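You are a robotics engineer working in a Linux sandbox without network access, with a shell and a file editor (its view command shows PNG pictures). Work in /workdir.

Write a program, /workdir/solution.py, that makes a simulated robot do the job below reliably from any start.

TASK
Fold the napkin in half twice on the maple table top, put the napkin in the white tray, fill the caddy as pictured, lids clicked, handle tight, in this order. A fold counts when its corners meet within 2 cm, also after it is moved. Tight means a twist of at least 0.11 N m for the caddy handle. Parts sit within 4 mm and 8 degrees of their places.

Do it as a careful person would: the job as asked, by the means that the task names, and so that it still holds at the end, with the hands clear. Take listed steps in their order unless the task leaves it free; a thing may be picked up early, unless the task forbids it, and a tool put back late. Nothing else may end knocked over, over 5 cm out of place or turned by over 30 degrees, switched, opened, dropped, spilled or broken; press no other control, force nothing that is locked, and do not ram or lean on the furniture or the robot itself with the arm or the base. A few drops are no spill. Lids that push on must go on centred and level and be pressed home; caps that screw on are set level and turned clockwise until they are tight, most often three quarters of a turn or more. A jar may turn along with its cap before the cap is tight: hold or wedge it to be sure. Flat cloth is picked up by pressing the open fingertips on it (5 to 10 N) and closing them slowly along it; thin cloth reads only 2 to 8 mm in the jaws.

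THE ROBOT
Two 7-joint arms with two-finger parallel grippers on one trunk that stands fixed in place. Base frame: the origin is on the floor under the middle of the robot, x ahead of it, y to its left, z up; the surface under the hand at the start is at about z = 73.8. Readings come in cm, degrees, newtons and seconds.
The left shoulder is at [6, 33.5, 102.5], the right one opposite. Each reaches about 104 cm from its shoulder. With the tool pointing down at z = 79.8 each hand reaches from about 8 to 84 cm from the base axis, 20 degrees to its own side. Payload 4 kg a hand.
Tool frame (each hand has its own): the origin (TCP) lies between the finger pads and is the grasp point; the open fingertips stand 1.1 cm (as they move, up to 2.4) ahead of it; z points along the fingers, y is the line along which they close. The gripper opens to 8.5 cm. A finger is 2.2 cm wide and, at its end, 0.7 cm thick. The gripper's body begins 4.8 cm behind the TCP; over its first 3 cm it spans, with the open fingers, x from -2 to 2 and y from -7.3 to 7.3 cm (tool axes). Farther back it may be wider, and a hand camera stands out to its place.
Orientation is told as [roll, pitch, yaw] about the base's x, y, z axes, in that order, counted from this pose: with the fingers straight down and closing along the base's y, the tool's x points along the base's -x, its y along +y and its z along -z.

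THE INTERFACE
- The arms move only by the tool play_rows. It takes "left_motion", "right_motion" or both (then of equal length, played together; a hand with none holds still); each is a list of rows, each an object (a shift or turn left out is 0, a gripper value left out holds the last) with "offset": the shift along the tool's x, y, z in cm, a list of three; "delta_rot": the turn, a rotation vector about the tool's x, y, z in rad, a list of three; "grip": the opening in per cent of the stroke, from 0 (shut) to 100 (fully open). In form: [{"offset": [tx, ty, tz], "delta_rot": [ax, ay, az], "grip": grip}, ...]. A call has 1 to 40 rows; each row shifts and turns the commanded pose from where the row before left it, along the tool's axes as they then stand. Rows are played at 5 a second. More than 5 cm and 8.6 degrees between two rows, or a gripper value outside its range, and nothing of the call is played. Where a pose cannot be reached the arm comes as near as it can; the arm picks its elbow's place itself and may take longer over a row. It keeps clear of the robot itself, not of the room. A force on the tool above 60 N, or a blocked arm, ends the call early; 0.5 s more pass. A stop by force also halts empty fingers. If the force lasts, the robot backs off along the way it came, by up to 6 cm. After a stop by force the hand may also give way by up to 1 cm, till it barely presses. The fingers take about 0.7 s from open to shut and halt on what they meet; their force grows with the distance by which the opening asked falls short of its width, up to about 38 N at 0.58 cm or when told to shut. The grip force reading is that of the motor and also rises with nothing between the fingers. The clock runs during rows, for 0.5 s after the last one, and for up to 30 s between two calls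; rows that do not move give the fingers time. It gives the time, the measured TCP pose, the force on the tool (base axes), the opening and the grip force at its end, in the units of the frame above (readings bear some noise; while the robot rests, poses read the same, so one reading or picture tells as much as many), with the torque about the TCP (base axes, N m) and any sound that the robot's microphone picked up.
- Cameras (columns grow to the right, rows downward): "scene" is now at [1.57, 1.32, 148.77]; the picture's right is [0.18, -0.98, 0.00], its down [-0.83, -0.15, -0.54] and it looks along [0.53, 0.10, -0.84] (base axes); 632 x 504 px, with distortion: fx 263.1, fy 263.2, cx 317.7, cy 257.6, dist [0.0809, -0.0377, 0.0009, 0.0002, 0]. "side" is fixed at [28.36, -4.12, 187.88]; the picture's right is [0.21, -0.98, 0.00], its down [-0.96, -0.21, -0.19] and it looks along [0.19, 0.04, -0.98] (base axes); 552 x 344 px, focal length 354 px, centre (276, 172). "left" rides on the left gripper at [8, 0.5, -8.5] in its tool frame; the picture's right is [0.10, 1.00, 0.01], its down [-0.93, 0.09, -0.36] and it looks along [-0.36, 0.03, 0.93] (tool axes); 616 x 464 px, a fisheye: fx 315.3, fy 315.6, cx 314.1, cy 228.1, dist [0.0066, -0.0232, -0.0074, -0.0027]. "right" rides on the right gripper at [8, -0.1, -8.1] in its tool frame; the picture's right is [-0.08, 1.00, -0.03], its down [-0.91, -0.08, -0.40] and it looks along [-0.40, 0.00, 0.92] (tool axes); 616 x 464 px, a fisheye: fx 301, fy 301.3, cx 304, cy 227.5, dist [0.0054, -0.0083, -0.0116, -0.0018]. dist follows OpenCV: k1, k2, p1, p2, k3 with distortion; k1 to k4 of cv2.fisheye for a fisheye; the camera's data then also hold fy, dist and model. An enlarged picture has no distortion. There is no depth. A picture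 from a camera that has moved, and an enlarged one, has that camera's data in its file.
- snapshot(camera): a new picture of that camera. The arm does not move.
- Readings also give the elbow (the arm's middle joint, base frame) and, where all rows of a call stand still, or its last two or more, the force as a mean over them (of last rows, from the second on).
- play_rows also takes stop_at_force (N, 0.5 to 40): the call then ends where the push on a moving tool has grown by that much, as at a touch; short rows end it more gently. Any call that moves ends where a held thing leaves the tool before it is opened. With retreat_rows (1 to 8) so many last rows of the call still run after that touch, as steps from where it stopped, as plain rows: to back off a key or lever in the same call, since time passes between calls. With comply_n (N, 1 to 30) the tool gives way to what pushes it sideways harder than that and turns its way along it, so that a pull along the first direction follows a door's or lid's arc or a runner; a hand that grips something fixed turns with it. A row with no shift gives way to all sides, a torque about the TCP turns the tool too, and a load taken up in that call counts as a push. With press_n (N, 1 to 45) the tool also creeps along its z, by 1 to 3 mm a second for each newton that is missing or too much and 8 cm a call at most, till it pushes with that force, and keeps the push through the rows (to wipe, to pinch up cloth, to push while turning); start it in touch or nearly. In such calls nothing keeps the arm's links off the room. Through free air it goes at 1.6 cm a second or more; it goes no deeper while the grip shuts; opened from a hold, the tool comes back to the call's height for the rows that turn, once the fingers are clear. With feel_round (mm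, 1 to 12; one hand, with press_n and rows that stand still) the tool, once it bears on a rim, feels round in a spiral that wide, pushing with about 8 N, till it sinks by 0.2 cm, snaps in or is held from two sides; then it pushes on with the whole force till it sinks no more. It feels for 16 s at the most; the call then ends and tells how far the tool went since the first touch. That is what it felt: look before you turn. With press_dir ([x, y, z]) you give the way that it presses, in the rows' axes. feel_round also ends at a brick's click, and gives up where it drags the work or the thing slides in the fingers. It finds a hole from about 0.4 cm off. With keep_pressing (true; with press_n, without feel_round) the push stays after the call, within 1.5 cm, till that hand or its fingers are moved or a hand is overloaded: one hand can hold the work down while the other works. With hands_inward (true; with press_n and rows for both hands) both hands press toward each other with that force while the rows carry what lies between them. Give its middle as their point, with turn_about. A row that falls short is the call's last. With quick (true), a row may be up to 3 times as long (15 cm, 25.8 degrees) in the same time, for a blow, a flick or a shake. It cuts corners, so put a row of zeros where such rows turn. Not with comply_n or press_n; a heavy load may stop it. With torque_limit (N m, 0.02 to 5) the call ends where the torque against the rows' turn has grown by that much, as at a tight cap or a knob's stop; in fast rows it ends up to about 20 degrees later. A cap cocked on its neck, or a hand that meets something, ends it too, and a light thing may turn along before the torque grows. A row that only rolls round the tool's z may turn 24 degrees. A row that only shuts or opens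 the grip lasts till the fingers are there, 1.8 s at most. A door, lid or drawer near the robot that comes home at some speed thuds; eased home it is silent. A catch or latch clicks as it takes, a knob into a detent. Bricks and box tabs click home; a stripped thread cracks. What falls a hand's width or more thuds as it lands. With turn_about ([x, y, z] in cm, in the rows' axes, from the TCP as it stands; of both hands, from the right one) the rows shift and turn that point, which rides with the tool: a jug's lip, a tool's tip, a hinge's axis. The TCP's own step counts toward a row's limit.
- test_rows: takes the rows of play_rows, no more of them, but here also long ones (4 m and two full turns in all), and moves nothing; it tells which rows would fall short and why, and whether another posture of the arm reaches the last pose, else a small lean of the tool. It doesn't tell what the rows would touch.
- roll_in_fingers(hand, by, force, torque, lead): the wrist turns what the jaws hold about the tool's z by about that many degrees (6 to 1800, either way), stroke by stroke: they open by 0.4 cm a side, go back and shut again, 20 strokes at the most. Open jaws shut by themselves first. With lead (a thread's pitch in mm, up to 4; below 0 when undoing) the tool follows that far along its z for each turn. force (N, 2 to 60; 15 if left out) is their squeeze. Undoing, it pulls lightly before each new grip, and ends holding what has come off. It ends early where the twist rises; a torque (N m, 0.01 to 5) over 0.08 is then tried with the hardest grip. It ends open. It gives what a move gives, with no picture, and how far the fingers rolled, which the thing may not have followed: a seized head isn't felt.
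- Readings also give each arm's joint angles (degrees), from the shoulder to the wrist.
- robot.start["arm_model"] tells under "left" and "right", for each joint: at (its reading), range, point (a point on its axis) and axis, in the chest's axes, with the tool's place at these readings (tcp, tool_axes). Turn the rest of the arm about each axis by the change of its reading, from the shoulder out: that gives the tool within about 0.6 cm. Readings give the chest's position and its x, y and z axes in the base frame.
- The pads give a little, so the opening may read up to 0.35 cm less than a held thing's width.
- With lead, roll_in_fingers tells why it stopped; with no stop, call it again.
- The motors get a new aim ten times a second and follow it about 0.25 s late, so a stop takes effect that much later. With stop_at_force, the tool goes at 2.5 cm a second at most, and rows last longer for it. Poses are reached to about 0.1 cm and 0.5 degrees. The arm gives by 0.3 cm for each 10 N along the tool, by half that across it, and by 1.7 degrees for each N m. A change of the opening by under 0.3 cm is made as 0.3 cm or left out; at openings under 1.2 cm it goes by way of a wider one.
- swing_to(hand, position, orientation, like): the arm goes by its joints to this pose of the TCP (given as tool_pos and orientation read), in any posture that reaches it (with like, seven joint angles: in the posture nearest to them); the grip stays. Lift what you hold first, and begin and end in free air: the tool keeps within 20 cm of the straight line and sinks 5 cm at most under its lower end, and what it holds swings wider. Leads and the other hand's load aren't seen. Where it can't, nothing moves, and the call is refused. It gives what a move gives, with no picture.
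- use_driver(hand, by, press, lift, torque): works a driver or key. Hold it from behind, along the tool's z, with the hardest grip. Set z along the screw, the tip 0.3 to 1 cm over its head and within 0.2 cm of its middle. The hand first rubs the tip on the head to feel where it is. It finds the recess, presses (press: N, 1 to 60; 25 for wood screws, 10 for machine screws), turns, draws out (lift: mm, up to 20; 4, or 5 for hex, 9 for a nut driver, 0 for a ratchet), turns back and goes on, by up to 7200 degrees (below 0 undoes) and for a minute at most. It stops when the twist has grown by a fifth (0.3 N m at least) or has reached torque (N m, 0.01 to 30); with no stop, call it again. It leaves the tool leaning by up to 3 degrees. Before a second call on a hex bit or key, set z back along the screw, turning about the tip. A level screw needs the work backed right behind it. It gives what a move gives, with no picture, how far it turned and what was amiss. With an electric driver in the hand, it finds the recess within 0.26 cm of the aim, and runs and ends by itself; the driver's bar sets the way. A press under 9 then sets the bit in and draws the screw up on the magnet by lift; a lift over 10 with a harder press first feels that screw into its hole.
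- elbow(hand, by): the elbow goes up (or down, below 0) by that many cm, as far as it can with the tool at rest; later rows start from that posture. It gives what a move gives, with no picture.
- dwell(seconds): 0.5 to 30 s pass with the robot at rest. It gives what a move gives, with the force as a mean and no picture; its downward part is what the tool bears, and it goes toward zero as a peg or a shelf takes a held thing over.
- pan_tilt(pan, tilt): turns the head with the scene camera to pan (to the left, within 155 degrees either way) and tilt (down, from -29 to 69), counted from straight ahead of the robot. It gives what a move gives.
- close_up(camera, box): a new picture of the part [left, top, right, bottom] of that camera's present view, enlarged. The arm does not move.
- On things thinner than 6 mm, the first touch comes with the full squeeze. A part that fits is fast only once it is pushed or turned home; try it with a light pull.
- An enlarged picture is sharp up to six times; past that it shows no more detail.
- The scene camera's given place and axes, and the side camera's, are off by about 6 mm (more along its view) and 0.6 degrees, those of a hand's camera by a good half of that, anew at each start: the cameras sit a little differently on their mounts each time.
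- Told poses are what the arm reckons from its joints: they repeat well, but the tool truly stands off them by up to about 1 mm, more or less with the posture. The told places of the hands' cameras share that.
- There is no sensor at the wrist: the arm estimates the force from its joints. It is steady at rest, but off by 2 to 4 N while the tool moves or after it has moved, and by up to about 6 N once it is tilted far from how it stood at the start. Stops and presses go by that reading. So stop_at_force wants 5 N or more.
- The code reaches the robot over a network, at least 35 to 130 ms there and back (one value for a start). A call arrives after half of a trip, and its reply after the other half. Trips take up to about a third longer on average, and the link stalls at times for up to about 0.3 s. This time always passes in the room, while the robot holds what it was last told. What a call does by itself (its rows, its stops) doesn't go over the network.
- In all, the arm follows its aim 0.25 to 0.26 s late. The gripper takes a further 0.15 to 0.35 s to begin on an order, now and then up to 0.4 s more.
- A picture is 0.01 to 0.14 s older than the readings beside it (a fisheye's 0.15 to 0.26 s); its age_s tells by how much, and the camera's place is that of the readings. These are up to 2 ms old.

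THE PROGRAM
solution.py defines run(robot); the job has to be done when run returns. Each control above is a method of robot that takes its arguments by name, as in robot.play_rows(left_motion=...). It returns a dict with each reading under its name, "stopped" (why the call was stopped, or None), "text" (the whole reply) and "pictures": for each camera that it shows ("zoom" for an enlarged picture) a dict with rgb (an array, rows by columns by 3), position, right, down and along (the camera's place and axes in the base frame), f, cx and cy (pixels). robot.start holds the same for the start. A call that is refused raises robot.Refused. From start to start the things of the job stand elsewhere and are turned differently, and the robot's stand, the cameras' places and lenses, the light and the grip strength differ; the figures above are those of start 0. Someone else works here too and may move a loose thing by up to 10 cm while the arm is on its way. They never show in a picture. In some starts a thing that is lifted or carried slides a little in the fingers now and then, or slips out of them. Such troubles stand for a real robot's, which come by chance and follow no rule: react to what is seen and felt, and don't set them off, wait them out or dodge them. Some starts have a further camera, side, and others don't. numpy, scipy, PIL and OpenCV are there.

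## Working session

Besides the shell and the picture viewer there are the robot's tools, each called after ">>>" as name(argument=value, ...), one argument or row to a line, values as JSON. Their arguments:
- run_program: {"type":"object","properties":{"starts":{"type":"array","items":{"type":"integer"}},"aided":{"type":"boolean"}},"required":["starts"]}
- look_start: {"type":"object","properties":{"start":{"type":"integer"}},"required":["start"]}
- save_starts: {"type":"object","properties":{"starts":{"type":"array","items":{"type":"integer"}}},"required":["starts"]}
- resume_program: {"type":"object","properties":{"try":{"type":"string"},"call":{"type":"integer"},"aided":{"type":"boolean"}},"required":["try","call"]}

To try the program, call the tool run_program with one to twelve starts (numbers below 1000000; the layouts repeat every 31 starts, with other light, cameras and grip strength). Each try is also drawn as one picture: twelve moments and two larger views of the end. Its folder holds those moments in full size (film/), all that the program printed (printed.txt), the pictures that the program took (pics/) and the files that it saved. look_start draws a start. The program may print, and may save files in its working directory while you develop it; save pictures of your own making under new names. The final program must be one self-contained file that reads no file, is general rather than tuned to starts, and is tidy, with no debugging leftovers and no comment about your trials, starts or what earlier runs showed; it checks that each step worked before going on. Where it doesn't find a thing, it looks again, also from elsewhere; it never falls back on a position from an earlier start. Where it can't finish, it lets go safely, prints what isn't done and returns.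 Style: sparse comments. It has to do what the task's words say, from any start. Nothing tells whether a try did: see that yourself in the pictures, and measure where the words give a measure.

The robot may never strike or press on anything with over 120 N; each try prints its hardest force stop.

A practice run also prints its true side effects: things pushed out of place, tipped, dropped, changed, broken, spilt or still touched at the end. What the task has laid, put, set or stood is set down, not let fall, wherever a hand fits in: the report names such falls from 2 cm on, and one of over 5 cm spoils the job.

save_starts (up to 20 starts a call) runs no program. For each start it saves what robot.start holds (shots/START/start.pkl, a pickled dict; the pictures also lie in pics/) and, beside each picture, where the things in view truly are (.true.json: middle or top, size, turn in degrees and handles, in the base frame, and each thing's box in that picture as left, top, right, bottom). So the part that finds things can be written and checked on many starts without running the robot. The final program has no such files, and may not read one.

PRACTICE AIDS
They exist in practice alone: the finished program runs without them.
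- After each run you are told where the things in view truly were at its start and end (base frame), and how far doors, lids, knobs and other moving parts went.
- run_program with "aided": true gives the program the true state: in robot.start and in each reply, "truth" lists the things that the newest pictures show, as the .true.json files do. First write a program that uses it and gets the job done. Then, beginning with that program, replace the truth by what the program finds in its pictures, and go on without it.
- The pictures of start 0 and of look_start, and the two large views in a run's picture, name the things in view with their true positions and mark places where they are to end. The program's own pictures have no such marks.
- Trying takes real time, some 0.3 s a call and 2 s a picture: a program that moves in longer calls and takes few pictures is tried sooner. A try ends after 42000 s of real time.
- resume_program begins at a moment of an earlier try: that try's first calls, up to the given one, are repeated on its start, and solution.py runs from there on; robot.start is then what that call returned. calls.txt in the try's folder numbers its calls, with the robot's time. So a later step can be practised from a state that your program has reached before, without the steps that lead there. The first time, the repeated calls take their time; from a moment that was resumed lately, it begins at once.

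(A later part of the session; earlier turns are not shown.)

>>> run_program(
  starts=[218,219,221,225,229,230,234,236,239,243,245,247],
  aided=true,
)

```text
start 218: the program ran to its end; ended at 2832 s after 1691 calls; force stops 0; side effects: none; picture: runs/156_start218/film.png
truly, at the start (base frame, cm): napkin middle [63.9, -0.4, 76.5], its own corners [[58.6, 10.7, 75.7], [60.0, 0.9, 74.4], [73.7, -12.7, 74.4], [60.1, 2.1, 78.9]], 24% lying open; maple table top top [70.2, 36.9, 74.4], turned -86.0 degrees; tray top [52.3, 21.0, 74.8], turned -86.0 degrees; sprinkle caddy middle [68.5, -27.4, 76.2], turned -76.0 degrees; pink sprinkle shaker middle [52.5, -36.3, 77.4], turned -155.0 degrees; blue sprinkle shaker middle [65.2, -43.6, 77.4], turned 96.0 degrees; yellow sprinkle shaker middle [68.3, -38.2, 77.4], turned 20.0 degrees; purple sprinkle shaker middle [46.1, -35.5, 77.4], turned -93.0 degrees; pink shaker lid middle [56.2, -18.3, 75.1], turned -105.0 degrees; blue shaker lid middle [56.6, -32.8, 75.1], turned -85.0 degrees; yellow shaker lid middle [56.5, -9.4, 75.1], turned 60.0 degrees; purple shaker lid middle [43.2, -9.7, 75.1], turned 173.0 degrees; caddy handle middle [76.4, -39.5, 75.8], turned 22.0 degrees; white tray middle [52.3, 21.0, 75.4], turned -86.0 degrees
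truly, at the end (base frame, cm): napkin middle [53.3, 21.7, 75.1], its own corners [[60.0, 30.0, 75.1], [60.2, 30.0, 75.2], [60.5, 29.6, 75.6], [59.6, 30.2, 75.7]], 26% lying open; maple table top top [70.2, 36.9, 74.4], turned -86.0 degrees; tray top [52.5, 22.2, 74.8], turned -86.0 degrees; sprinkle caddy middle [68.7, -27.4, 76.2], turned -75.0 degrees; pink sprinkle shaker middle [64.6, -25.0, 78.2], turned 175.0 degrees; blue sprinkle shaker middle [66.3, -31.5, 78.2], turned 146.0 degrees; yellow sprinkle shaker middle [71.2, -23.3, 78.2], turned 160.0 degrees; purple sprinkle shaker middle [72.9, -29.8, 78.2], turned -113.0 degrees; pink shaker lid middle [64.6, -25.0, 81.2], turned -92.0 degrees; blue shaker lid middle [66.3, -31.5, 81.2], turned -25.0 degrees; yellow shaker lid middle [71.2, -23.3, 81.3], turned 165.0 degrees; purple shaker lid middle [72.9, -29.8, 81.2], turned 97.0 degrees; caddy handle middle [68.7, -27.4, 81.4], turned 60.0 degrees; white pack middle [41.4, 45.3, 75.4], turned -61.0 degrees; pink pack middle [47.1, 56.3, 75.4], turned -84.0 degrees; pink pretzel box left front ear middle [43.6, 70.1, 74.5], turned to -0.0 degrees (shut 90.0, open 0.0)
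truly, parts that move: pink pretzel box left front ear turns from 90 (shut) to 0 (open) degrees: -0 at the start, -0 to -0 on the way, -0 at the end

start 219: the program ran to its end; ended at 1062 s after 572 calls; force stops 0; side effects: none; picture: runs/156_start219/film.png
truly, at the start (base frame, cm): napkin middle [61.0, 0.1, 76.0], its own corners [[48.8, 4.3, 73.6], [56.3, 0.8, 73.6], [73.1, 1.4, 73.6], [55.2, 0.4, 79.2]], 21% lying open; maple table top top [68.7, 38.9, 73.5], turned -83.0 degrees; tray top [66.0, 29.1, 73.9], turned -122.0 degrees; sprinkle caddy middle [68.1, -23.0, 75.3], turned -84.0 degrees; pink sprinkle shaker middle [45.2, -22.7, 76.5], turned -102.0 degrees; blue sprinkle shaker middle [57.3, -37.1, 76.5], turned -180.0 degrees; yellow sprinkle shaker middle [72.4, -34.2, 76.5], turned -162.0 degrees; purple sprinkle shaker middle [53.8, -32.0, 76.5], turned 42.0 degrees; pink shaker lid middle [62.8, -41.1, 74.2], turned 45.0 degrees; blue shaker lid middle [51.3, -41.9, 74.2], turned -72.0 degrees; yellow shaker lid middle [79.3, -39.9, 74.2], turned -125.0 degrees; purple shaker lid middle [58.6, -12.7, 74.2], turned 17.0 degrees; caddy handle middle [77.9, -22.4, 74.9], turned 101.0 degrees; white tray middle [66.0, 29.1, 74.5], turned -122.0 degrees; white pack middle [45.2, 42.4, 74.6], turned -113.0 degrees
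truly, at the end (base frame, cm): napkin middle [67.3, 30.0, 74.3], its own corners [[64.2, 40.7, 74.0], [63.2, 40.2, 74.6], [64.7, 40.4, 74.0], [65.4, 40.0, 74.1]], 27% lying open; maple table top top [68.7, 38.9, 73.5], turned -83.0 degrees; tray top [66.0, 29.1, 73.9], turned -122.0 degrees; sprinkle caddy middle [68.3, -23.1, 75.3], turned -85.0 degrees; pink sprinkle shaker middle [64.6, -20.0, 77.3], turned -169.0 degrees; blue sprinkle shaker middle [65.3, -26.8, 77.3], turned -140.0 degrees; yellow sprinkle shaker middle [71.4, -19.3, 77.3], turned -132.0 degrees; purple sprinkle shaker middle [72.0, -26.1, 77.3], turned 66.0 degrees; pink shaker lid middle [64.6, -20.0, 80.4], turned 13.0 degrees; blue shaker lid middle [65.3, -26.8, 80.4], turned -13.0 degrees; yellow shaker lid middle [71.4, -19.3, 80.4], turned -75.0 degrees; purple shaker lid middle [72.0, -26.1, 80.4], turned 12.0 degrees; caddy handle middle [68.3, -23.1, 80.6], turned 64.0 degrees; pink pack middle [44.7, 57.2, 74.6], turned -81.0 degrees; white pack middle [45.2, 42.4, 74.6], turned -113.0 degrees; pink pretzel box left front ear middle [40.6, 70.8, 73.6], turned to -0.0 degrees (shut 90.0, open 0.0)
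truly, parts that move: pink pretzel box left front ear turns from 90 (shut) to 0 (open) degrees: -0 at the start, -0 to -0 on the way, -0 at the end

start 221: the program ran to its end; ended at 1450 s after 735 calls; force stops 0; side effects: none; picture: runs/156_start221/film.png
truly, at the start (base frame, cm): napkin middle [60.5, -7.7, 76.6], its own corners [[59.4, 5.2, 75.9], [56.6, -3.8, 74.5], [70.0, -18.1, 74.5], [56.6, -7.2, 76.8]], 22% lying open; maple table top top [73.9, 27.3, 74.5], turned -94.0 degrees; tray top [54.9, 19.1, 74.9], turned -87.0 degrees; sprinkle caddy middle [61.1, -32.4, 76.3], turned -84.0 degrees; pink sprinkle shaker middle [60.9, -46.1, 77.5], turned 173.0 degrees; blue sprinkle shaker middle [71.9, -46.3, 77.5], turned -165.0 degrees; yellow sprinkle shaker middle [43.3, -36.5, 77.5], turned -168.0 degrees; purple sprinkle shaker middle [47.9, -48.3, 77.5], turned 100.0 degrees; pink shaker lid middle [36.2, -31.5, 75.2], turned 95.0 degrees; blue shaker lid middle [54.4, -50.7, 75.2], turned 52.0 degrees; yellow shaker lid middle [41.5, -42.3, 75.2], turned -55.0 degrees; purple shaker lid middle [51.3, -10.6, 75.2], turned -59.0 degrees; caddy handle middle [45.1, -25.3, 75.9], turned 67.0 degrees; white tray middle [54.9, 19.1, 75.5], turned -87.0 degrees
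truly, at the end (base frame, cm): napkin middle [55.5, 19.4, 75.2], its own corners [[62.1, 26.9, 75.0], [62.9, 28.0, 74.9], [62.6, 27.7, 75.8], [62.1, 27.3, 74.9]], 27% lying open; maple table top top [73.9, 27.3, 74.5], turned -94.0 degrees; tray top [54.9, 19.1, 74.9], turned -87.0 degrees; sprinkle caddy middle [61.3, -32.4, 76.3], turned -84.0 degrees; pink sprinkle shaker middle [57.6, -29.4, 78.3], turned 153.0 degrees; blue sprinkle shaker middle [58.4, -36.2, 78.3], turned -125.0 degrees; yellow sprinkle shaker middle [64.4, -28.6, 78.3], turned -103.0 degrees; purple sprinkle shaker middle [65.2, -35.4, 78.3], turned 50.0 degrees; pink shaker lid middle [57.6, -29.4, 81.3], turned 61.0 degrees; blue shaker lid middle [58.4, -36.2, 81.3], turned 112.0 degrees; yellow shaker lid middle [64.4, -28.6, 81.3], turned 5.0 degrees; purple shaker lid middle [65.2, -35.4, 81.3], turned -114.0 degrees; caddy handle middle [61.3, -32.4, 81.5], turned 85.0 degrees; white pack middle [49.6, 39.6, 75.5], turned -101.0 degrees; pink pack middle [53.7, 49.8, 75.5], turned -92.0 degrees; pink pretzel box left front ear middle [52.1, 63.9, 74.6], turned to -0.0 degrees (shut 90.0, open 0.0)
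truly, parts that move: pink pretzel box left front ear turns from 90 (shut) to 0 (open) degrees: -0 at the start, -0 to -0 on the way, -0 at the end

start 225: the program ran to its end; ended at 927 s after 521 calls; force stops 0; side effects: none; picture: runs/156_start225/film.png
truly, at the start (base frame, cm): napkin middle [54.6, 7.7, 76.0], its own corners [[47.2, 18.5, 75.4], [49.5, 10.0, 74.0], [65.7, 3.4, 74.3], [50.2, 8.1, 74.2]], 23% lying open; maple table top top [63.7, 44.2, 73.9], turned -88.0 degrees; tray top [46.8, 33.1, 74.3], turned -117.0 degrees; sprinkle caddy middle [61.5, -16.3, 75.7], turned -91.0 degrees; pink sprinkle shaker middle [61.3, -26.5, 76.9], turned -22.0 degrees; blue sprinkle shaker middle [47.3, -5.0, 76.9], turned -82.0 degrees; yellow sprinkle shaker middle [71.0, -30.0, 76.9], turned 100.0 degrees; purple sprinkle shaker middle [48.6, -21.4, 76.9], turned -10.0 degrees; pink shaker lid middle [36.7, -8.8, 74.6], turned -121.0 degrees; blue shaker lid middle [49.1, -34.3, 74.6], turned -72.0 degrees; yellow shaker lid middle [41.0, -36.4, 74.6], turned -53.0 degrees; purple shaker lid middle [40.7, -19.4, 74.6], turned -165.0 degrees; caddy handle middle [41.0, -26.6, 75.3], turned 49.0 degrees; white tray middle [46.8, 33.1, 74.9], turned -117.0 degrees
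truly, at the end (base frame, cm): napkin middle [47.4, 34.4, 74.7], its own corners [[43.5, 44.5, 74.4], [43.2, 44.2, 74.8], [43.6, 44.3, 74.4], [44.3, 43.9, 74.5]], 27% lying open; maple table top top [63.7, 44.2, 73.9], turned -88.0 degrees; tray top [46.8, 33.1, 74.3], turned -117.0 degrees; sprinkle caddy middle [61.2, -16.9, 75.7], turned -90.0 degrees; pink sprinkle shaker middle [57.9, -13.4, 77.7], turned 19.0 degrees; blue sprinkle shaker middle [57.7, -20.3, 77.7], turned -90.0 degrees; yellow sprinkle shaker middle [64.6, -13.5, 77.7], turned 109.0 degrees; purple sprinkle shaker middle [64.6, -20.3, 77.7], turned -68.0 degrees; pink shaker lid middle [57.9, -13.4, 80.7], turned 131.0 degrees; blue shaker lid middle [57.7, -20.3, 80.7], turned -33.0 degrees; yellow shaker lid middle [64.6, -13.5, 80.7], turned -13.0 degrees; purple shaker lid middle [64.6, -20.3, 80.7], turned 77.0 degrees; caddy handle middle [61.2, -16.9, 80.9], turned 64.0 degrees; white pack middle [42.2, 57.1, 74.9], turned -59.0 degrees; pink pack middle [41.3, 64.5, 74.9], turned -86.0 degrees; pink pretzel box left front ear middle [38.4, 78.4, 74.0], turned to -0.0 degrees (shut 90.0, open 0.0)
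truly, parts that move: pink pretzel box left front ear turns from 90 (shut) to 0 (open) degrees: -0 at the start, -0 to -0 on the way, -0 at the end

start 229: the program ran to its end; ended at 1139 s after 581 calls; force stops 0; side effects: none; picture: runs/156_start229/film.png
truly, at the start (base frame, cm): napkin middle [60.8, 19.6, 77.2], its own corners [[55.5, 32.3, 77.4], [55.8, 21.4, 75.1], [70.3, 8.2, 77.1], [55.5, 24.1, 77.5]], 23% lying open; maple table top top [63.3, 58.2, 75.0], turned -84.0 degrees; tray top [52.5, 42.8, 75.4], turned -91.0 degrees; sprinkle caddy middle [64.3, -6.5, 76.8], turned -101.0 degrees; pink sprinkle shaker middle [48.3, -6.1, 78.0], turned -70.0 degrees; blue sprinkle shaker middle [42.8, -18.5, 78.0], turned -139.0 degrees; yellow sprinkle shaker middle [50.1, 3.6, 78.0], turned 167.0 degrees; purple sprinkle shaker middle [53.1, -11.7, 78.0], turned -133.0 degrees; pink shaker lid middle [46.1, 9.1, 75.7], turned -165.0 degrees; blue shaker lid middle [42.8, -1.0, 75.7], turned -75.0 degrees; yellow shaker lid middle [42.0, -9.2, 75.7], turned -93.0 degrees; purple shaker lid middle [65.4, -19.2, 75.7], turned -77.0 degrees; caddy handle middle [52.0, -23.2, 76.4], turned -102.0 degrees; white tray middle [52.5, 42.8, 76.0], turned -91.0 degrees; caddy leaflet middle [86.6, 12.1, 88.3], turned -71.0 degrees
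truly, at the end (base frame, cm): napkin middle [52.2, 43.3, 75.7], its own corners [[59.4, 50.7, 75.5], [59.4, 50.4, 75.6], [61.2, 50.0, 75.5], [60.2, 51.0, 75.9]], 27% lying open; maple table top top [63.3, 58.2, 75.0], turned -84.0 degrees; tray top [52.8, 43.0, 75.4], turned -91.0 degrees; sprinkle caddy middle [64.4, -6.3, 76.8], turned -101.0 degrees; pink sprinkle shaker middle [61.7, -2.3, 78.8], turned -113.0 degrees; blue sprinkle shaker middle [60.6, -8.9, 78.8], turned -133.0 degrees; yellow sprinkle shaker middle [68.5, -3.5, 78.8], turned 127.0 degrees; purple sprinkle shaker middle [67.2, -10.2, 78.8], turned 147.0 degrees; pink shaker lid middle [61.7, -2.3, 81.8], turned 21.0 degrees; blue shaker lid middle [60.6, -8.9, 81.8], turned -149.0 degrees; yellow shaker lid middle [68.5, -3.5, 81.8], turned -96.0 degrees; purple shaker lid middle [67.2, -10.2, 81.8], turned -160.0 degrees; caddy handle middle [64.4, -6.3, 82.0], turned 70.0 degrees; white pack middle [37.4, 67.8, 76.0], turned -101.0 degrees; pink pack middle [39.4, 76.6, 76.0], turned -82.0 degrees; brown pack middle [51.8, 78.0, 76.0], turned -86.0 degrees

start 230: the program ran to its end; ended at 937 s after 528 calls; force stops 0; side effects: none; picture: runs/156_start230/film.png
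truly, at the start (base frame, cm): napkin middle [63.8, -14.0, 76.1], its own corners [[58.7, -1.3, 75.7], [57.7, -9.6, 73.8], [72.3, -22.1, 73.8], [61.8, -13.2, 80.9]], 20% lying open; maple table top top [74.1, 27.8, 73.7], turned -96.0 degrees; tray top [62.7, 20.3, 74.1], turned -118.0 degrees; sprinkle caddy middle [60.3, -31.6, 75.5], turned -85.0 degrees; pink sprinkle shaker middle [41.5, -27.6, 76.7], turned -138.0 degrees; blue sprinkle shaker middle [62.2, -46.5, 76.7], turned 162.0 degrees; yellow sprinkle shaker middle [43.6, -46.0, 76.7], turned 92.0 degrees; purple sprinkle shaker middle [45.1, -32.2, 76.7], turned -55.0 degrees; pink shaker lid middle [34.1, -49.8, 74.4], turned 121.0 degrees; blue shaker lid middle [38.1, -37.0, 74.4], turned -93.0 degrees; yellow shaker lid middle [54.1, -50.8, 74.4], turned -32.0 degrees; purple shaker lid middle [56.9, -43.7, 74.4], turned -7.0 degrees; caddy handle middle [69.2, -40.5, 75.1], turned 52.0 degrees
truly, at the end (base frame, cm): napkin middle [64.0, 20.7, 74.5], its own corners [[74.2, 23.5, 74.4], [74.3, 23.6, 74.2], [73.9, 24.0, 75.0], [74.5, 23.9, 74.7]], 26% lying open; maple table top top [74.1, 27.8, 73.7], turned -96.0 degrees; tray top [63.7, 20.1, 74.1], turned -116.0 degrees; sprinkle caddy middle [60.4, -31.6, 75.5], turned -85.0 degrees; pink sprinkle shaker middle [56.8, -28.6, 77.5], turned 173.0 degrees; blue sprinkle shaker middle [57.4, -35.4, 77.5], turned -148.0 degrees; yellow sprinkle shaker middle [63.5, -28.0, 77.5], turned 142.0 degrees; purple sprinkle shaker middle [64.2, -34.7, 77.5], turned -55.0 degrees; pink shaker lid middle [56.8, -28.6, 80.5], turned 111.0 degrees; blue shaker lid middle [57.4, -35.4, 80.5], turned -43.0 degrees; yellow shaker lid middle [63.5, -28.0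, 80.5], turned 29.0 degrees; purple shaker lid middle [64.2, -34.7, 80.5], turned 3.0 degrees; caddy handle middle [60.4, -31.6, 80.7], turned 92.0 degrees; pink pack middle [54.7, 50.9, 74.8], turned -94.0 degrees; white pack middle [53.8, 42.2, 74.8], turned -99.0 degrees; pink pretzel box left front ear middle [53.7, 65.1, 73.8], turned to -0.0 degrees (shut 90.0, open 0.0)
truly, parts that move: pink pretzel box left front ear turns from 90 (shut) to 0 (open) degrees: -0 at the start, -0 to -0 on the way, -0 at the end

start 234: the program ran to its end; ended at 1262 s after 654 calls; force stops 0; side effects: none; picture: runs/156_start234/film.png
truly, at the start (base frame, cm): napkin middle [57.1, 2.0, 75.9], its own corners [[47.2, 8.8, 75.3], [51.8, 3.3, 74.3], [69.9, -3.5, 74.9], [53.5, 3.7, 75.6]], 24% lying open; maple table top top [67.6, 37.4, 74.2], turned -90.0 degrees; tray top [53.9, 24.6, 74.6], turned -81.0 degrees; sprinkle caddy middle [62.5, -21.9, 76.0], turned 179.0 degrees; pink sprinkle shaker middle [43.7, -6.3, 77.2], turned -77.0 degrees; blue sprinkle shaker middle [50.3, -26.5, 77.2], turned -151.0 degrees; yellow sprinkle shaker middle [36.4, -38.7, 77.2], turned -73.0 degrees; purple sprinkle shaker middle [47.3, -12.1, 77.2], turned -29.0 degrees; pink shaker lid middle [44.8, -36.2, 74.9], turned -97.0 degrees; blue shaker lid middle [55.1, -37.4, 74.9], turned -106.0 degrees; yellow shaker lid middle [61.0, -34.9, 74.9], turned -29.0 degrees; purple shaker lid middle [43.2, -25.1, 74.9], turned -111.0 degrees; caddy handle middle [70.9, -40.4, 75.6], turned 50.0 degrees; white tray middle [53.9, 24.6, 75.2], turned -81.0 degrees
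truly, at the end (base frame, cm): napkin middle [55.1, 24.8, 74.9], its own corners [[61.2, 33.8, 74.7], [61.1, 33.7, 74.8], [61.1, 33.5, 74.9], [60.9, 33.8, 74.9]], 27% lying open; maple table top top [67.6, 37.4, 74.2], turned -90.0 degrees; tray top [53.9, 24.6, 74.6], turned -81.0 degrees; sprinkle caddy middle [64.1, -21.7, 76.0], turned 167.0 degrees; pink sprinkle shaker middle [68.3, -19.0, 78.0], turned -109.0 degrees; blue sprinkle shaker middle [61.6, -17.6, 78.0], turned 107.0 degrees; yellow sprinkle shaker middle [66.8, -25.8, 78.0], turned -146.0 degrees; purple sprinkle shaker middle [60.1, -24.3, 78.0], turned 11.0 degrees; pink shaker lid middle [68.3, -19.0, 81.0], turned -68.0 degrees; blue shaker lid middle [61.6, -17.6, 81.0], turned -158.0 degrees; yellow shaker lid middle [66.8, -25.8, 81.0], turned -92.0 degrees; purple shaker lid middle [60.1, -24.3, 81.0], turned 148.0 degrees; caddy handle middle [64.1, -21.7, 81.2], turned -72.0 degrees; white pack middle [43.9, 49.2, 75.3], turned -53.0 degrees; pink pack middle [46.0, 58.4, 75.3], turned -88.0 degrees; pink pretzel box left front ear middle [43.5, 72.4, 74.3], turned to -0.0 degrees (shut 90.0, open 0.0)
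truly, parts that move: pink pretzel box left front ear turns from 90 (shut) to 0 (open) degrees: -0 at the start, -0 to -0 on the way, -0 at the end

start 236: the program ran to its end; ended at 1142 s after 617 calls; force stops 0; side effects: none; picture: runs/156_start236/film.png
truly, at the start (base frame, cm): napkin middle [70.9, 3.8, 76.0], its own corners [[67.7, 14.3, 74.1], [67.5, 6.3, 74.1], [66.0, -1.9, 77.0], [66.6, 7.0, 74.1]], 22% lying open; maple table top top [84.7, 39.8, 74.0], turned -94.0 degrees; tray top [69.4, 33.7, 74.4], turned -78.0 degrees; sprinkle caddy middle [75.4, -19.9, 75.8], turned -97.0 degrees; pink sprinkle shaker middle [70.1, -40.0, 77.0], turned 92.0 degrees; blue sprinkle shaker middle [60.2, -25.9, 77.0], turned -126.0 degrees; yellow sprinkle shaker middle [82.4, -38.8, 77.0], turned -117.0 degrees; purple sprinkle shaker middle [66.1, -35.7, 77.0], turned -124.0 degrees; pink shaker lid middle [50.4, -16.9, 74.7], turned 169.0 degrees; blue shaker lid middle [56.4, -34.6, 74.7], turned 111.0 degrees; yellow shaker lid middle [75.4, -30.2, 74.7], turned 133.0 degrees; purple shaker lid middle [63.3, -0.3, 74.7], turned 169.0 degrees; caddy handle middle [62.9, -14.0, 75.4], turned -71.0 degrees
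truly, at the end (base frame, cm): napkin middle [70.3, 34.4, 74.7], its own corners [[76.4, 43.4, 74.5], [76.5, 43.1, 75.2], [76.1, 43.1, 74.7], [76.4, 43.3, 74.6]], 26% lying open; maple table top top [84.7, 39.8, 74.0], turned -94.0 degrees; tray top [70.5, 34.0, 74.4], turned -76.0 degrees; sprinkle caddy middle [75.5, -19.7, 75.8], turned -96.0 degrees; pink sprinkle shaker middle [72.6, -16.0, 77.8], turned 50.0 degrees; blue sprinkle shaker middle [71.8, -22.6, 77.8], turned -106.0 degrees; yellow sprinkle shaker middle [79.3, -16.7, 77.8], turned -78.0 degrees; purple sprinkle shaker middle [78.5, -23.4, 77.8], turned -124.0 degrees; pink shaker lid middle [72.6, -16.0, 80.8], turned 94.0 degrees; blue shaker lid middle [71.8, -22.6, 80.8], turned 150.0 degrees; yellow shaker lid middle [79.3, -16.7, 80.8], turned 93.0 degrees; purple shaker lid middle [78.5, -23.4, 80.8], turned 133.0 degrees; caddy handle middle [75.5, -19.7, 81.0], turned 117.0 degrees; white pack middle [60.0, 51.9, 75.1], turned -96.0 degrees

start 239: the program ran to its end; ended at 3026 s after 1538 calls; force stops 0; side effects: none; picture: runs/156_start239/film.png
truly, at the start (base frame, cm): napkin middle [53.5, 55.5, 75.4], its own corners [[40.2, 59.1, 74.7], [48.0, 52.6, 73.2], [63.6, 58.4, 73.2], [53.5, 52.3, 78.7]], 19% lying open; maple table top top [30.8, 85.3, 73.2], turned -43.0 degrees; tray top [33.9, 77.5, 73.6], turned -31.0 degrees; sprinkle caddy middle [75.0, 35.0, 75.0], turned 18.0 degrees; pink sprinkle shaker middle [61.9, 29.0, 76.2], turned 169.0 degrees; blue sprinkle shaker middle [63.4, 13.0, 76.2], turned 124.0 degrees; yellow sprinkle shaker middle [66.4, 19.2, 76.2], turned -73.0 degrees; purple sprinkle shaker middle [79.8, 21.7,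 76.2], turned 9.0 degrees; pink shaker lid middle [58.0, 21.4, 73.9], turned -133.0 degrees; blue shaker lid middle [89.2, 31.9, 73.9], turned 30.0 degrees; yellow shaker lid middle [53.6, 40.4, 73.9], turned 14.0 degrees; purple shaker lid middle [44.7, 37.8, 73.9], turned -176.0 degrees; caddy handle middle [74.0, 13.7, 74.6], turned -34.0 degrees; white tray middle [33.9, 77.5, 74.2], turned -31.0 degrees; caddy leaflet middle [80.7, 64.5, 86.4], turned -50.0 degrees
truly, at the end (base frame, cm): napkin middle [35.0, 78.7, 73.9], its own corners [[31.3, 88.7, 73.8], [30.7, 88.8, 74.0], [29.8, 87.9, 74.5], [30.9, 88.8, 73.8]], 27% lying open; maple table top top [30.8, 85.3, 73.2], turned -43.0 degrees; tray top [34.2, 78.0, 73.6], turned -30.0 degrees; sprinkle caddy middle [75.0, 35.0, 75.0], turned 18.0 degrees; pink sprinkle shaker middle [72.9, 30.8, 77.0], turned -115.0 degrees; blue sprinkle shaker middle [79.3, 32.8, 77.0], turned 174.0 degrees; yellow sprinkle shaker middle [70.8, 37.3, 77.0], turned -77.0 degrees; purple sprinkle shaker middle [77.2, 39.4, 77.0], turned 74.0 degrees; pink shaker lid middle [72.9, 30.8, 80.0], turned -65.0 degrees; blue shaker lid middle [79.3, 32.8, 80.0], turned 0.0 degrees; yellow shaker lid middle [52.7, 55.5, 73.9], turned -141.0 degrees; purple shaker lid middle [77.2, 39.4, 80.0], turned -50.0 degrees; caddy handle middle [75.0, 35.0, 80.2], turned -88.0 degrees; white pack middle [2.9, 75.9, 74.2], turned -94.0 degrees; pink pack middle [0.6, 83.8, 74.2], turned -41.0 degrees; brown pack middle [9.2, 92.9, 74.2], turned -45.0 degrees

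start 243: the program ran to its end; ended at 1195 s after 656 calls; force stops 0; side effects: none; picture: runs/156_start243/film.png
truly, at the start (base frame, cm): napkin middle [61.5, -9.5, 75.5], its own corners [[56.3, 2.7, 74.5], [55.6, -6.9, 73.1], [71.4, -22.2, 73.1], [56.5, -4.5, 78.5]], 23% lying open; maple table top top [76.7, 33.3, 73.0], turned -93.0 degrees; tray top [59.7, 21.1, 73.4], turned -96.0 degrees; sprinkle caddy middle [69.1, -32.5, 74.8], turned 28.0 degrees; pink sprinkle shaker middle [45.2, -10.5, 76.0], turned 9.0 degrees; blue sprinkle shaker middle [70.8, -46.5, 76.0], turned 159.0 degrees; yellow sprinkle shaker middle [59.7, -44.2, 76.0], turned 52.0 degrees; purple sprinkle shaker middle [48.3, -26.3, 76.0], turned -38.0 degrees; pink shaker lid middle [42.5, -45.6, 73.7], turned 78.0 degrees; blue shaker lid middle [49.3, -45.2, 73.7], turned 8.0 degrees; yellow shaker lid middle [54.1, -34.1, 73.7], turned 116.0 degrees; purple shaker lid middle [52.2, -12.1, 73.7], turned 93.0 degrees; caddy handle middle [44.6, -32.4, 74.4], turned 10.0 degrees; white tray middle [59.7, 21.1, 74.0], turned -96.0 degrees
truly, at the end (base frame, cm): napkin middle [60.0, 20.6, 73.8], its own corners [[68.8, 26.4, 73.8], [68.3, 26.9, 73.6], [68.2, 27.1, 73.6], [68.6, 28.0, 73.8]], 27% lying open; maple table top top [76.7, 33.3, 73.0], turned -93.0 degrees; tray top [59.7, 21.1, 73.4], turned -96.0 degrees; sprinkle caddy middle [69.0, -32.1, 74.8], turned 23.0 degrees; pink sprinkle shaker middle [67.3, -36.5, 76.8], turned 22.0 degrees; blue sprinkle shaker middle [73.6, -33.9, 76.8], turned 178.0 degrees; yellow sprinkle shaker middle [64.6, -30.3, 76.8], turned 43.0 degrees; purple sprinkle shaker middle [70.9, -27.7, 76.8],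 turned -41.0 degrees; pink shaker lid middle [67.3, -36.5, 79.8], turned 148.0 degrees; blue shaker lid middle [73.6, -33.9, 79.8], turned 28.0 degrees; yellow shaker lid middle [64.6, -30.3, 79.8], turned 95.0 degrees; purple shaker lid middle [70.9, -27.7, 79.8], turned -166.0 degrees; caddy handle middle [69.0, -32.1, 80.0], turned 58.0 degrees; pink pack middle [55.9, 55.1, 74.1], turned -91.0 degrees; white pack middle [58.9, 47.8, 74.1], turned -70.0 degrees; pink pretzel box left front ear middle [54.0, 69.2, 73.1], turned to -0.0 degrees (shut 90.0, open 0.0)
truly, parts that move: pink pretzel box left front ear turns from 90 (shut) to 0 (open) degrees: -0 at the start, -0 to -0 on the way, -0 at the end

start 245: the program ran to its end; ended at 1944 s after 993 calls; force stops 0; side effects: none; picture: runs/156_start245/film.png
truly, at the start (base frame, cm): napkin middle [72.0, -1.1, 76.0], its own corners [[66.5, 11.5, 76.8], [64.9, 3.0, 74.4], [83.9, -9.4, 74.0], [70.1, 1.6, 76.9]], 21% lying open; maple table top top [79.0, 38.5, 74.0], turned -89.0 degrees; tray top [79.4, 33.3, 74.4], turned -127.0 degrees; sprinkle caddy middle [76.1, -24.5, 75.8], turned -72.0 degrees; pink sprinkle shaker middle [54.3, -26.3, 77.0], turned 100.0 degrees; blue sprinkle shaker middle [59.7, -40.0, 77.0], turned 6.0 degrees; yellow sprinkle shaker middle [76.8, -36.1, 77.0], turned -54.0 degrees; purple sprinkle shaker middle [50.5, -3.3, 77.0], turned 57.0 degrees; pink shaker lid middle [52.3, -34.6, 74.7], turned 34.0 degrees; blue shaker lid middle [58.5, -29.7, 74.7], turned 179.0 degrees; yellow shaker lid middle [49.2, -19.2, 74.7], turned -92.0 degrees; purple shaker lid middle [53.6, 1.2, 74.7], turned -11.0 degrees; caddy handle middle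 [72.1, -38.3, 75.4], turned 138.0 degrees; white tray middle [79.4, 33.3, 75.0], turned -127.0 degrees
truly, at the end (base frame, cm): napkin middle [80.4, 34.7, 74.7], its own corners [[79.5, 45.3, 74.7], [78.4, 44.9, 74.9], [79.9, 45.6, 74.5], [80.0, 45.6, 74.8]], 27% lying open; maple table top top [79.0, 38.5, 74.0], turned -89.0 degrees; tray top [79.4, 33.3, 74.4], turned -127.0 degrees; sprinkle caddy middle [76.2, -24.4, 75.8], turned -71.0 degrees; pink sprinkle shaker middle [71.9, -22.2, 77.8], turned 71.0 degrees; blue sprinkle shaker middle [74.2, -28.8, 77.8], turned 55.0 degrees; yellow sprinkle shaker middle [78.3, -20.1, 77.8], turned 16.0 degrees; purple sprinkle shaker middle [80.6, -26.5, 77.8], turned 9.0 degrees; pink shaker lid middle [71.9, -22.2, 80.8], turned 3.0 degrees; blue shaker lid middle [74.2, -28.8, 80.8], turned -131.0 degrees; yellow shaker lid middle [78.3, -20.1, 80.8], turned -30.0 degrees; purple shaker lid middle [80.6, -26.5, 80.8], turned -39.0 degrees; caddy handle middle [76.2, -24.4, 81.0], turned 32.0 degrees; white pack middle [50.2, 49.2, 75.0], turned -139.0 degrees; pink pack middle [56.7, 58.9, 75.0], turned -87.0 degrees; pink pretzel box left front ear middle [53.8, 72.8, 74.1], turned to -0.0 degrees (shut 90.0, open 0.0)
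truly, parts that move: pink pretzel box left front ear turns from 90 (shut) to 0 (open) degrees: -0 at the start, -0 to -0 on the way, -0 at the end

start 247: the program ran to its end; ended at 2294 s after 1112 calls; force stops 20, the hardest at 83 N; side effects: none; picture: runs/156_start247/film.png
truly, at the start (base frame, cm): napkin middle [50.8, 47.1, 75.2], its own corners [[40.6, 48.2, 73.1], [46.3, 45.5, 73.1], [64.8, 47.0, 73.1], [46.3, 44.9, 73.2]], 24% lying open; maple table top top [32.9, 80.8, 73.1], turned -47.0 degrees; tray top [34.7, 68.3, 73.5], turned -26.0 degrees; sprinkle caddy middle [72.6, 34.2, 74.9], turned -56.0 degrees; pink sprinkle shaker middle [59.9, 29.0, 76.1], turned 37.0 degrees; blue sprinkle shaker middle [61.3, 22.6, 76.1], turned -154.0 degrees; yellow sprinkle shaker middle [54.8, 12.1, 76.1], turned 54.0 degrees; purple sprinkle shaker middle [40.5, 35.0, 76.1], turned 31.0 degrees; pink shaker lid middle [66.0, 5.3, 73.8], turned -77.0 degrees; blue shaker lid middle [42.0, 27.7, 73.8], turned 92.0 degrees; yellow shaker lid middle [55.9, 20.0, 73.8], turned -132.0 degrees; purple shaker lid middle [63.5, 13.8, 73.8], turned 139.0 degrees; caddy handle middle [80.2, 24.0, 74.5], turned -154.0 degrees; white tray middle [34.7, 68.3, 74.1], turned -26.0 degrees; caddy leaflet middle [86.2, 52.7, 86.3], turned -43.0 degrees; blue pack middle [21.3, 82.2, 74.1], turned 0.0 degrees
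truly, at the end (base frame, cm): napkin middle [48.5, 40.3, 73.8], its own corners [[35.5, 42.7, 73.1], [45.6, 47.5, 76.8], [60.9, 31.4, 73.4], [41.4, 21.6, 73.5]], 54% lying open; maple table top top [32.9, 80.8, 73.1], turned -47.0 degrees; tray top [34.7, 68.3, 73.5], turned -26.0 degrees; sprinkle caddy middle [72.6, 34.2, 74.9], turned -56.0 degrees; pink sprinkle shaker middle [66.0, 18.7, 76.1], turned 72.0 degrees; blue sprinkle shaker middle [61.3, 22.6, 76.1], turned -154.0 degrees; yellow sprinkle shaker middle [70.8, 12.3, 76.1], turned 58.0 degrees; purple sprinkle shaker middle [71.0, 19.4, 76.1], turned -3.0 degrees; pink shaker lid middle [66.0, 5.3, 73.8], turned -77.0 degrees; blue shaker lid middle [60.7, 8.3, 73.8], turned 115.0 degrees; yellow shaker lid middle [55.3, 21.4, 75.0], turned -172.0 degrees; purple shaker lid middle [63.5, 13.8, 73.8], turned 139.0 degrees; caddy handle middle [80.2, 24.0, 74.5], turned -154.0 degrees; white pack middle [8.3, 76.1, 74.1], turned -41.0 degrees; pink pack middle [2.7, 81.0, 74.1], turned -45.0 degrees; blue pack middle [21.3, 82.2, 74.1], turned 0.0 degrees
truly, parts that move: pink pretzel box inner wall turns from 90 (shut) to 0 (open) degrees: -0 at the start, -0 to -0 on the way, -0 at the end; pink pretzel box left front ear turns from 90 (shut) to 0 (open) degrees: -0 at the start, -0 to -0 on the way, -0 at the end; pink pretzel box right front ear turns from 90 (shut) to 0 (open) degrees: -0 at the start, -0 to -0 on the way, -0 at the end
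```

```bash
cd /workdir; ls runs/156_start219 | grep -v -E 'state_|view_'; for s in 219 229 245 243 239; do echo == $s; grep -v '^  #' runs/156_start$s/log.txt | grep -E 'PRINT|seen spread|spread [0-9]\.|END|DONE|track|taken' | cut -c1-190 | tail -14; done
```

```text
calls.txt
film
film.png
log.txt
pics
printed.txt
solution.py
== 219
  taken -1.9,36.1,0.2: -2.2,33.8,1.5 -2.8,34.2,1.3 1.7,64.8,0.0 2.9,64.6,0.2 g 6.0 0.2 call 181
NAP 14 call 199 0.27 1.9,64.5,0.1 1.5,63.8,0.7 2.3,64.5,0.0 3.4,64.5,0.1 near [0.4 1.  0.4 1.1] spread 2.1
seen spread 0.6
NAP 15 call 202 0.27 1.9,64.5,0.1 1.5,63.8,0.7 2.3,64.5,0.0 3.4,64.5,0.1 near [0.4 1.  0.4 1.1] spread 2.1
NAP 16 call 210 0.27 -3.0,38.4,-0.3 -3.2,37.7,0.4 -2.6,38.6,-0.5 -1.7,39.0,0.1 near [0.5 1.1 0.5 1.2] spread 2.1
  taken -1.6,36.0,0.4: -2.8,38.5,1.8 -3.0,37.9,1.7 -2.1,38.6,1.7 -1.3,38.9,1.8 g 0.29 4.52 call 219
track 128 0 [[-2.0, 36.0], [23.0, 56.0], [28.0, 83.0]] [-114.  -65.]
NAP 17 call 253 0.27 29.9,86.1,0.4 28.9,85.7,1.0 30.4,85.7,0.4 31.1,85.2,0.5 near [0.6 1.3 0.6 0.8] spread 2.3
NAPKIN DONE 520.2
PRINT 409 the yellow shaker did not go into its well; trying again
PRINT 459 stopped in row 8 (right hand): the held thing left the tool; the commanded pose is now the measured one; trying again
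END caddy 0.2 -1 H 0.00/7.1 S 0.12/3.8 0.09/3.8 0.09/3.8 0.02/3.8 L 0.12/6.9 0.09/6.9 0.09/6.9 0.02/6.9
== 229
  taken -1.8,28.1,0.1: 2.0,56.5,0.1 2.5,56.4,0.1 -2.4,25.8,0.9 -2.4,26.4,0.6 g 6.0 0.19 call 232
NAP 13 call 250 0.27 3.0,56.0,0.1 3.5,56.1,0.2 3.9,57.5,0.0 3.2,56.9,1.4 near [0.5 0.5 1.5 1.5] spread 1.7
seen spread 2.0
NAP 14 call 254 0.27 3.0,56.0,0.1 3.5,56.1,0.2 3.9,57.5,0.0 3.2,56.9,1.4 near [0.5 0.5 1.5 1.5] spread 1.7
NAP 15 call 262 0.27 -2.2,45.7,0.0 -1.9,46.0,0.1 -2.1,47.5,-0.8 -2.6,46.6,0.9 near [0.4 0.4 1.8 1.2] spread 2.0
NAP 16 call 270 0.27 -2.6,45.5,-0.1 -2.3,45.8,0.0 -2.5,47.2,-1.0 -3.1,46.2,0.8 near [0.4 0.4 1.7 1.2] spread 2.1
  taken -1.8,45.1,0.2: -2.6,45.6,0.3 -2.2,45.9,0.4 -2.5,48.0,1.1 -3.0,46.5,0.8 g 0.34 6.0 call 279
track 95 0 [[-2.0, 45.0], [10.0, 63.0], [28.0, 76.0]] [ -79. -122.]
NAP 17 call 303 0.27 29.8,76.8,0.4 29.8,76.5,0.5 31.5,75.9,0.4 30.7,77.0,0.8 near [0.3 0.3 1.5 0.9] spread 1.9
NAPKIN DONE 653.1
END caddy 0.2 0 H 0.00/7.0 S 0.16/3.8 0.14/3.8 0.21/3.8 0.02/3.8 L 0.16/6.8 0.14/6.8 0.21/6.8 0.02/6.8
== 245
  taken -1.7,40.3,0.4: -2.6,42.1,1.5 -3.1,42.6,1.8 -2.5,42.6,1.6 -2.7,42.2,1.4 g 0.31 4.49 call 352
track 151 0 [[-2.0, 41.0], [25.0, 59.0], [32.0, 87.0]] [-119.  -63.]
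NAP 28 call 388 0.26 30.7,85.6,2.1 31.0,86.6,2.7 35.4,90.0,0.5 35.1,90.0,0.4 near [1.2 1.2 0.3 0.3] spread 6.6
NAP 29 call 397 0.16 31.8,45.8,2.2 31.7,45.9,0.3 22.8,43.0,1.2 23.8,44.0,-0.0 near [1.9 1.9 1.9 1.9] spread 9.4
  taken -1.7,39.3,0.2: -2.8,37.3,1.5 -2.8,37.4,1.4 1.9,68.2,-0.0 2.2,67.9,0.2 g 6.05 0.2 call 665
NAP 52 call 683 0.26 2.2,68.5,0.2 2.1,68.1,0.5 2.3,68.9,-0.0 2.4,68.5,0.1 near [0.2 0.5 0.4 0.2] spread 1.0
seen spread 1.0
NAP 53 call 686 0.26 2.2,68.5,0.2 2.1,68.1,0.5 2.3,68.9,-0.0 2.4,68.5,0.1 near [0.2 0.5 0.4 0.2] spread 1.0
NAP 54 call 694 0.27 -3.0,42.6,-0.2 -3.1,42.0,0.5 -3.1,42.9,-0.7 -2.8,42.7,-0.5 near [0.4 0.9 0.4 0.4] spread 1.5
  taken -1.6,40.6,0.4: -2.9,42.7,1.8 -2.9,42.2,1.6 -2.9,42.9,1.7 -2.7,42.7,1.6 g 0.41 4.49 call 702
track 152 0 [[-2.0, 41.0], [25.0, 59.0], [32.0, 87.0]] [-119.  -63.]
NAP 55 call 738 0.27 35.1,90.4,0.7 34.0,90.0,0.9 35.5,90.7,0.5 35.6,90.7,0.8 near [0.5 1.2 0.3 0.3] spread 1.7
NAPKIN DONE 1496.6
END caddy 0.1 1 H 0.00/7.0 S 0.02/3.8 0.08/3.8 0.13/3.8 0.09/3.8 L 0.02/6.8 0.08/6.8 0.13/6.8 0.09/6.8
== 243
PRINT 41 stopped in row 4 (right hand): the held thing left the tool; the commanded pose is now the measured one; trying again
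  taken -1.7,50.2,0.2: -1.8,52.4,1.4 2.2,21.7,0.1 2.4,21.5,0.1 -1.9,52.6,1.5 g 0.2 6.0 call 287
NAP 21 call 305 0.26 2.6,21.9,0.4 2.9,21.7,0.0 3.0,21.5,0.1 2.7,20.6,0.1 near [0.5 0.2 0.2 0.9] spread 1.3
seen spread 1.6
NAP 22 call 308 0.26 2.6,21.9,0.4 2.9,21.7,0.0 3.0,21.5,0.1 2.7,20.6,0.1 near [0.5 0.2 0.2 0.9] spread 1.3
NAP 23 call 316 0.26 -2.2,45.3,0.3 -2.1,44.4,-0.3 -2.3,44.2,-0.3 -3.1,44.1,-0.4 near [1.1 0.3 0.3 0.8] spread 1.7
  taken -1.6,42.4,0.4: -1.6,45.5,2.1 -1.7,44.5,1.4 -2.0,44.4,1.4 -2.8,44.5,1.7 g 0.32 5.88 call 325
track 107 0 [[-2.0, 43.0], [9.0, 62.0], [24.0, 77.0]] [ -81. -124.]
NAP 24 call 351 0.27 27.4,75.8,0.7 26.9,76.3,0.5 26.8,76.5,0.5 27.1,77.4,0.7 near [0.7 0.2 0.2 1. ] spread 1.6
NAPKIN DONE 723.2
PRINT 382 the wooden handle slid in the fingers; trying again
PRINT 505 the blue shaker slid in the fingers; trying again
END caddy 0.4 -5 H 0.00/7.0 S 0.06/3.8 0.11/3.8 0.14/3.8 0.12/3.8 L 0.06/6.8 0.11/6.8 0.14/6.8 0.12/6.8
== 239
track 110 0 [[-2.0, 50.0], [17.0, 64.0], [35.0, 84.0]] [-110. -103.]
NAP 74 call 965 0.27 37.4,85.7,0.6 37.1,86.2,0.8 35.8,86.2,1.3 37.2,86.0,0.6 near [0.4 0.3 1.4 0.3] spread 1.8
NAPKIN DONE 2068.3
PRINT 996 the wooden handle slid in the fingers; trying again
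PRINT 1235 the yellow lid does not sit on its shaker; trying again
PRINT 1265 the yellow lid does not sit on its shaker; trying again
PRINT 1312 the fingers missed the yellow lid; trying again
PRINT 1353 the fingers missed the yellow lid; trying again
PRINT 1377 the yellow lid does not sit on its shaker; trying again
PRINT 1403 the yellow lid slipped out of the fingers; trying again
PRINT 1444 the fingers missed the yellow lid; trying again
PRINT 1463 the yellow lid slid in the fingers; trying again
PRINT 1488 the yellow lid slid in the fingers; trying again
END caddy 0.0 0 H 0.00/7.0 S 0.14/3.8 0.12/3.8 0.02/3.8 0.12/3.8 L 25.69/0.7 0.12/6.8 0.02/6.8 0.12/6.8
```

```bash
cd /workdir && grep -v '^  #' runs/156_start219/log.txt | cut -c1-190 | sed -n '/^lengths/,/seen spread/p' | tail -22;  grep -v '^  #' runs/156_start219/log.txt | grep -B4 '^lengths' | tail -5| cut -c1-160
```

```text
NAP 9 call 141 0.77
  half 20.4,32.4,3.9 -0.7,33.2,-4.6 -1.9,65.2,-3.7 20.4,64.8,3.7 g 0.2 0.2 call 142
  down -1.8,32.9,-0.6 -0.8,33.4,-4.7 -1.0,65.3,-4.9 -2.1,65.3,-0.5 g 0.2 0.2 call 144
  opened -1.7,33.4,-4.3 -0.6,33.4,-4.9 -1.0,65.2,-5.0 -2.2,65.0,-4.2 g 4.0 4.0 call 148
slide left 3
NAP 10 call 157 0.5 -2.8,34.4,-2.3 -2.4,34.2,-3.2 0.8,64.7,0.0 1.9,64.6,0.2 near [1.  1.  1.1 1.1] spread 30.8
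packet [[1.0, 65.0], [-4.1, 33.9]] [ 31.55  16.62 529.29   0.78]
slide left 3
NAP 11 call 165 0.5 -2.5,34.3,-1.3 -2.4,34.4,-2.3 1.7,64.7,0.0 2.8,64.6,0.2 near [1.  1.  1.1 1.1] spread 30.7
packet [[1.9, 65.0], [-3.7, 33.9]] [ 31.58  16.66 532.04   0.78]
slide right 3
NAP 12 call 173 0.5 -2.1,34.2,-0.6 -2.4,34.2,-1.4 1.7,64.7,0.0 2.8,64.6,0.2 near [0.9 0.9 1.1 1.1] spread 30.8
packet [[1.9, 65.0], [-3.1, 33.7]] [ 31.69  16.6  532.1    0.78]
  beneath -2.1,34.4,1.3 -2.7,34.5,0.8 1.7,64.7,0.0 2.8,64.6,0.2 g 6.0 6.0 call 179
  taken -1.9,36.1,0.2: -2.2,33.8,1.5 -2.8,34.2,1.3 1.7,64.8,0.0 2.9,64.6,0.2 g 6.0 0.2 call 181
pull
NAP 13 call 188 0.47 -1.0,33.4,2.3 -1.5,33.7,2.1 2.5,64.4,0.0 3.7,64.2,0.2 near [0.7 0.7 1.2 1.2] spread 31.3
arc 17 [[-46.0, -3.0], [-29.0, 20.0]]
  over 2.0,62.3,3.6 1.4,62.3,3.4 2.6,64.4,0.0 3.6,64.3,0.3 g 0.49 0.2 call 190
NAP 14 call 199 0.27 1.9,64.5,0.1 1.5,63.8,0.7 2.3,64.5,0.0 3.4,64.5,0.1 near [0.4 1.  0.4 1.1] spread 2.1
packet [[1.9, 65.0], [1.9, 48.3]] [ 16.65  17.14 282.89   0.76]
seen spread 0.6
NAP 7 call 118 0.9
pinched 4 [('left', [5.5, 58.1], 0.49), ('right', [7.4, 27.7], 0.49)]
stretched 30.1 -> 31.4 pull 1.1 5
NAP 8 call 136 0.83
lengths [26.03 26.57] span 31.4 side [ 16.72 -15.22]
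```

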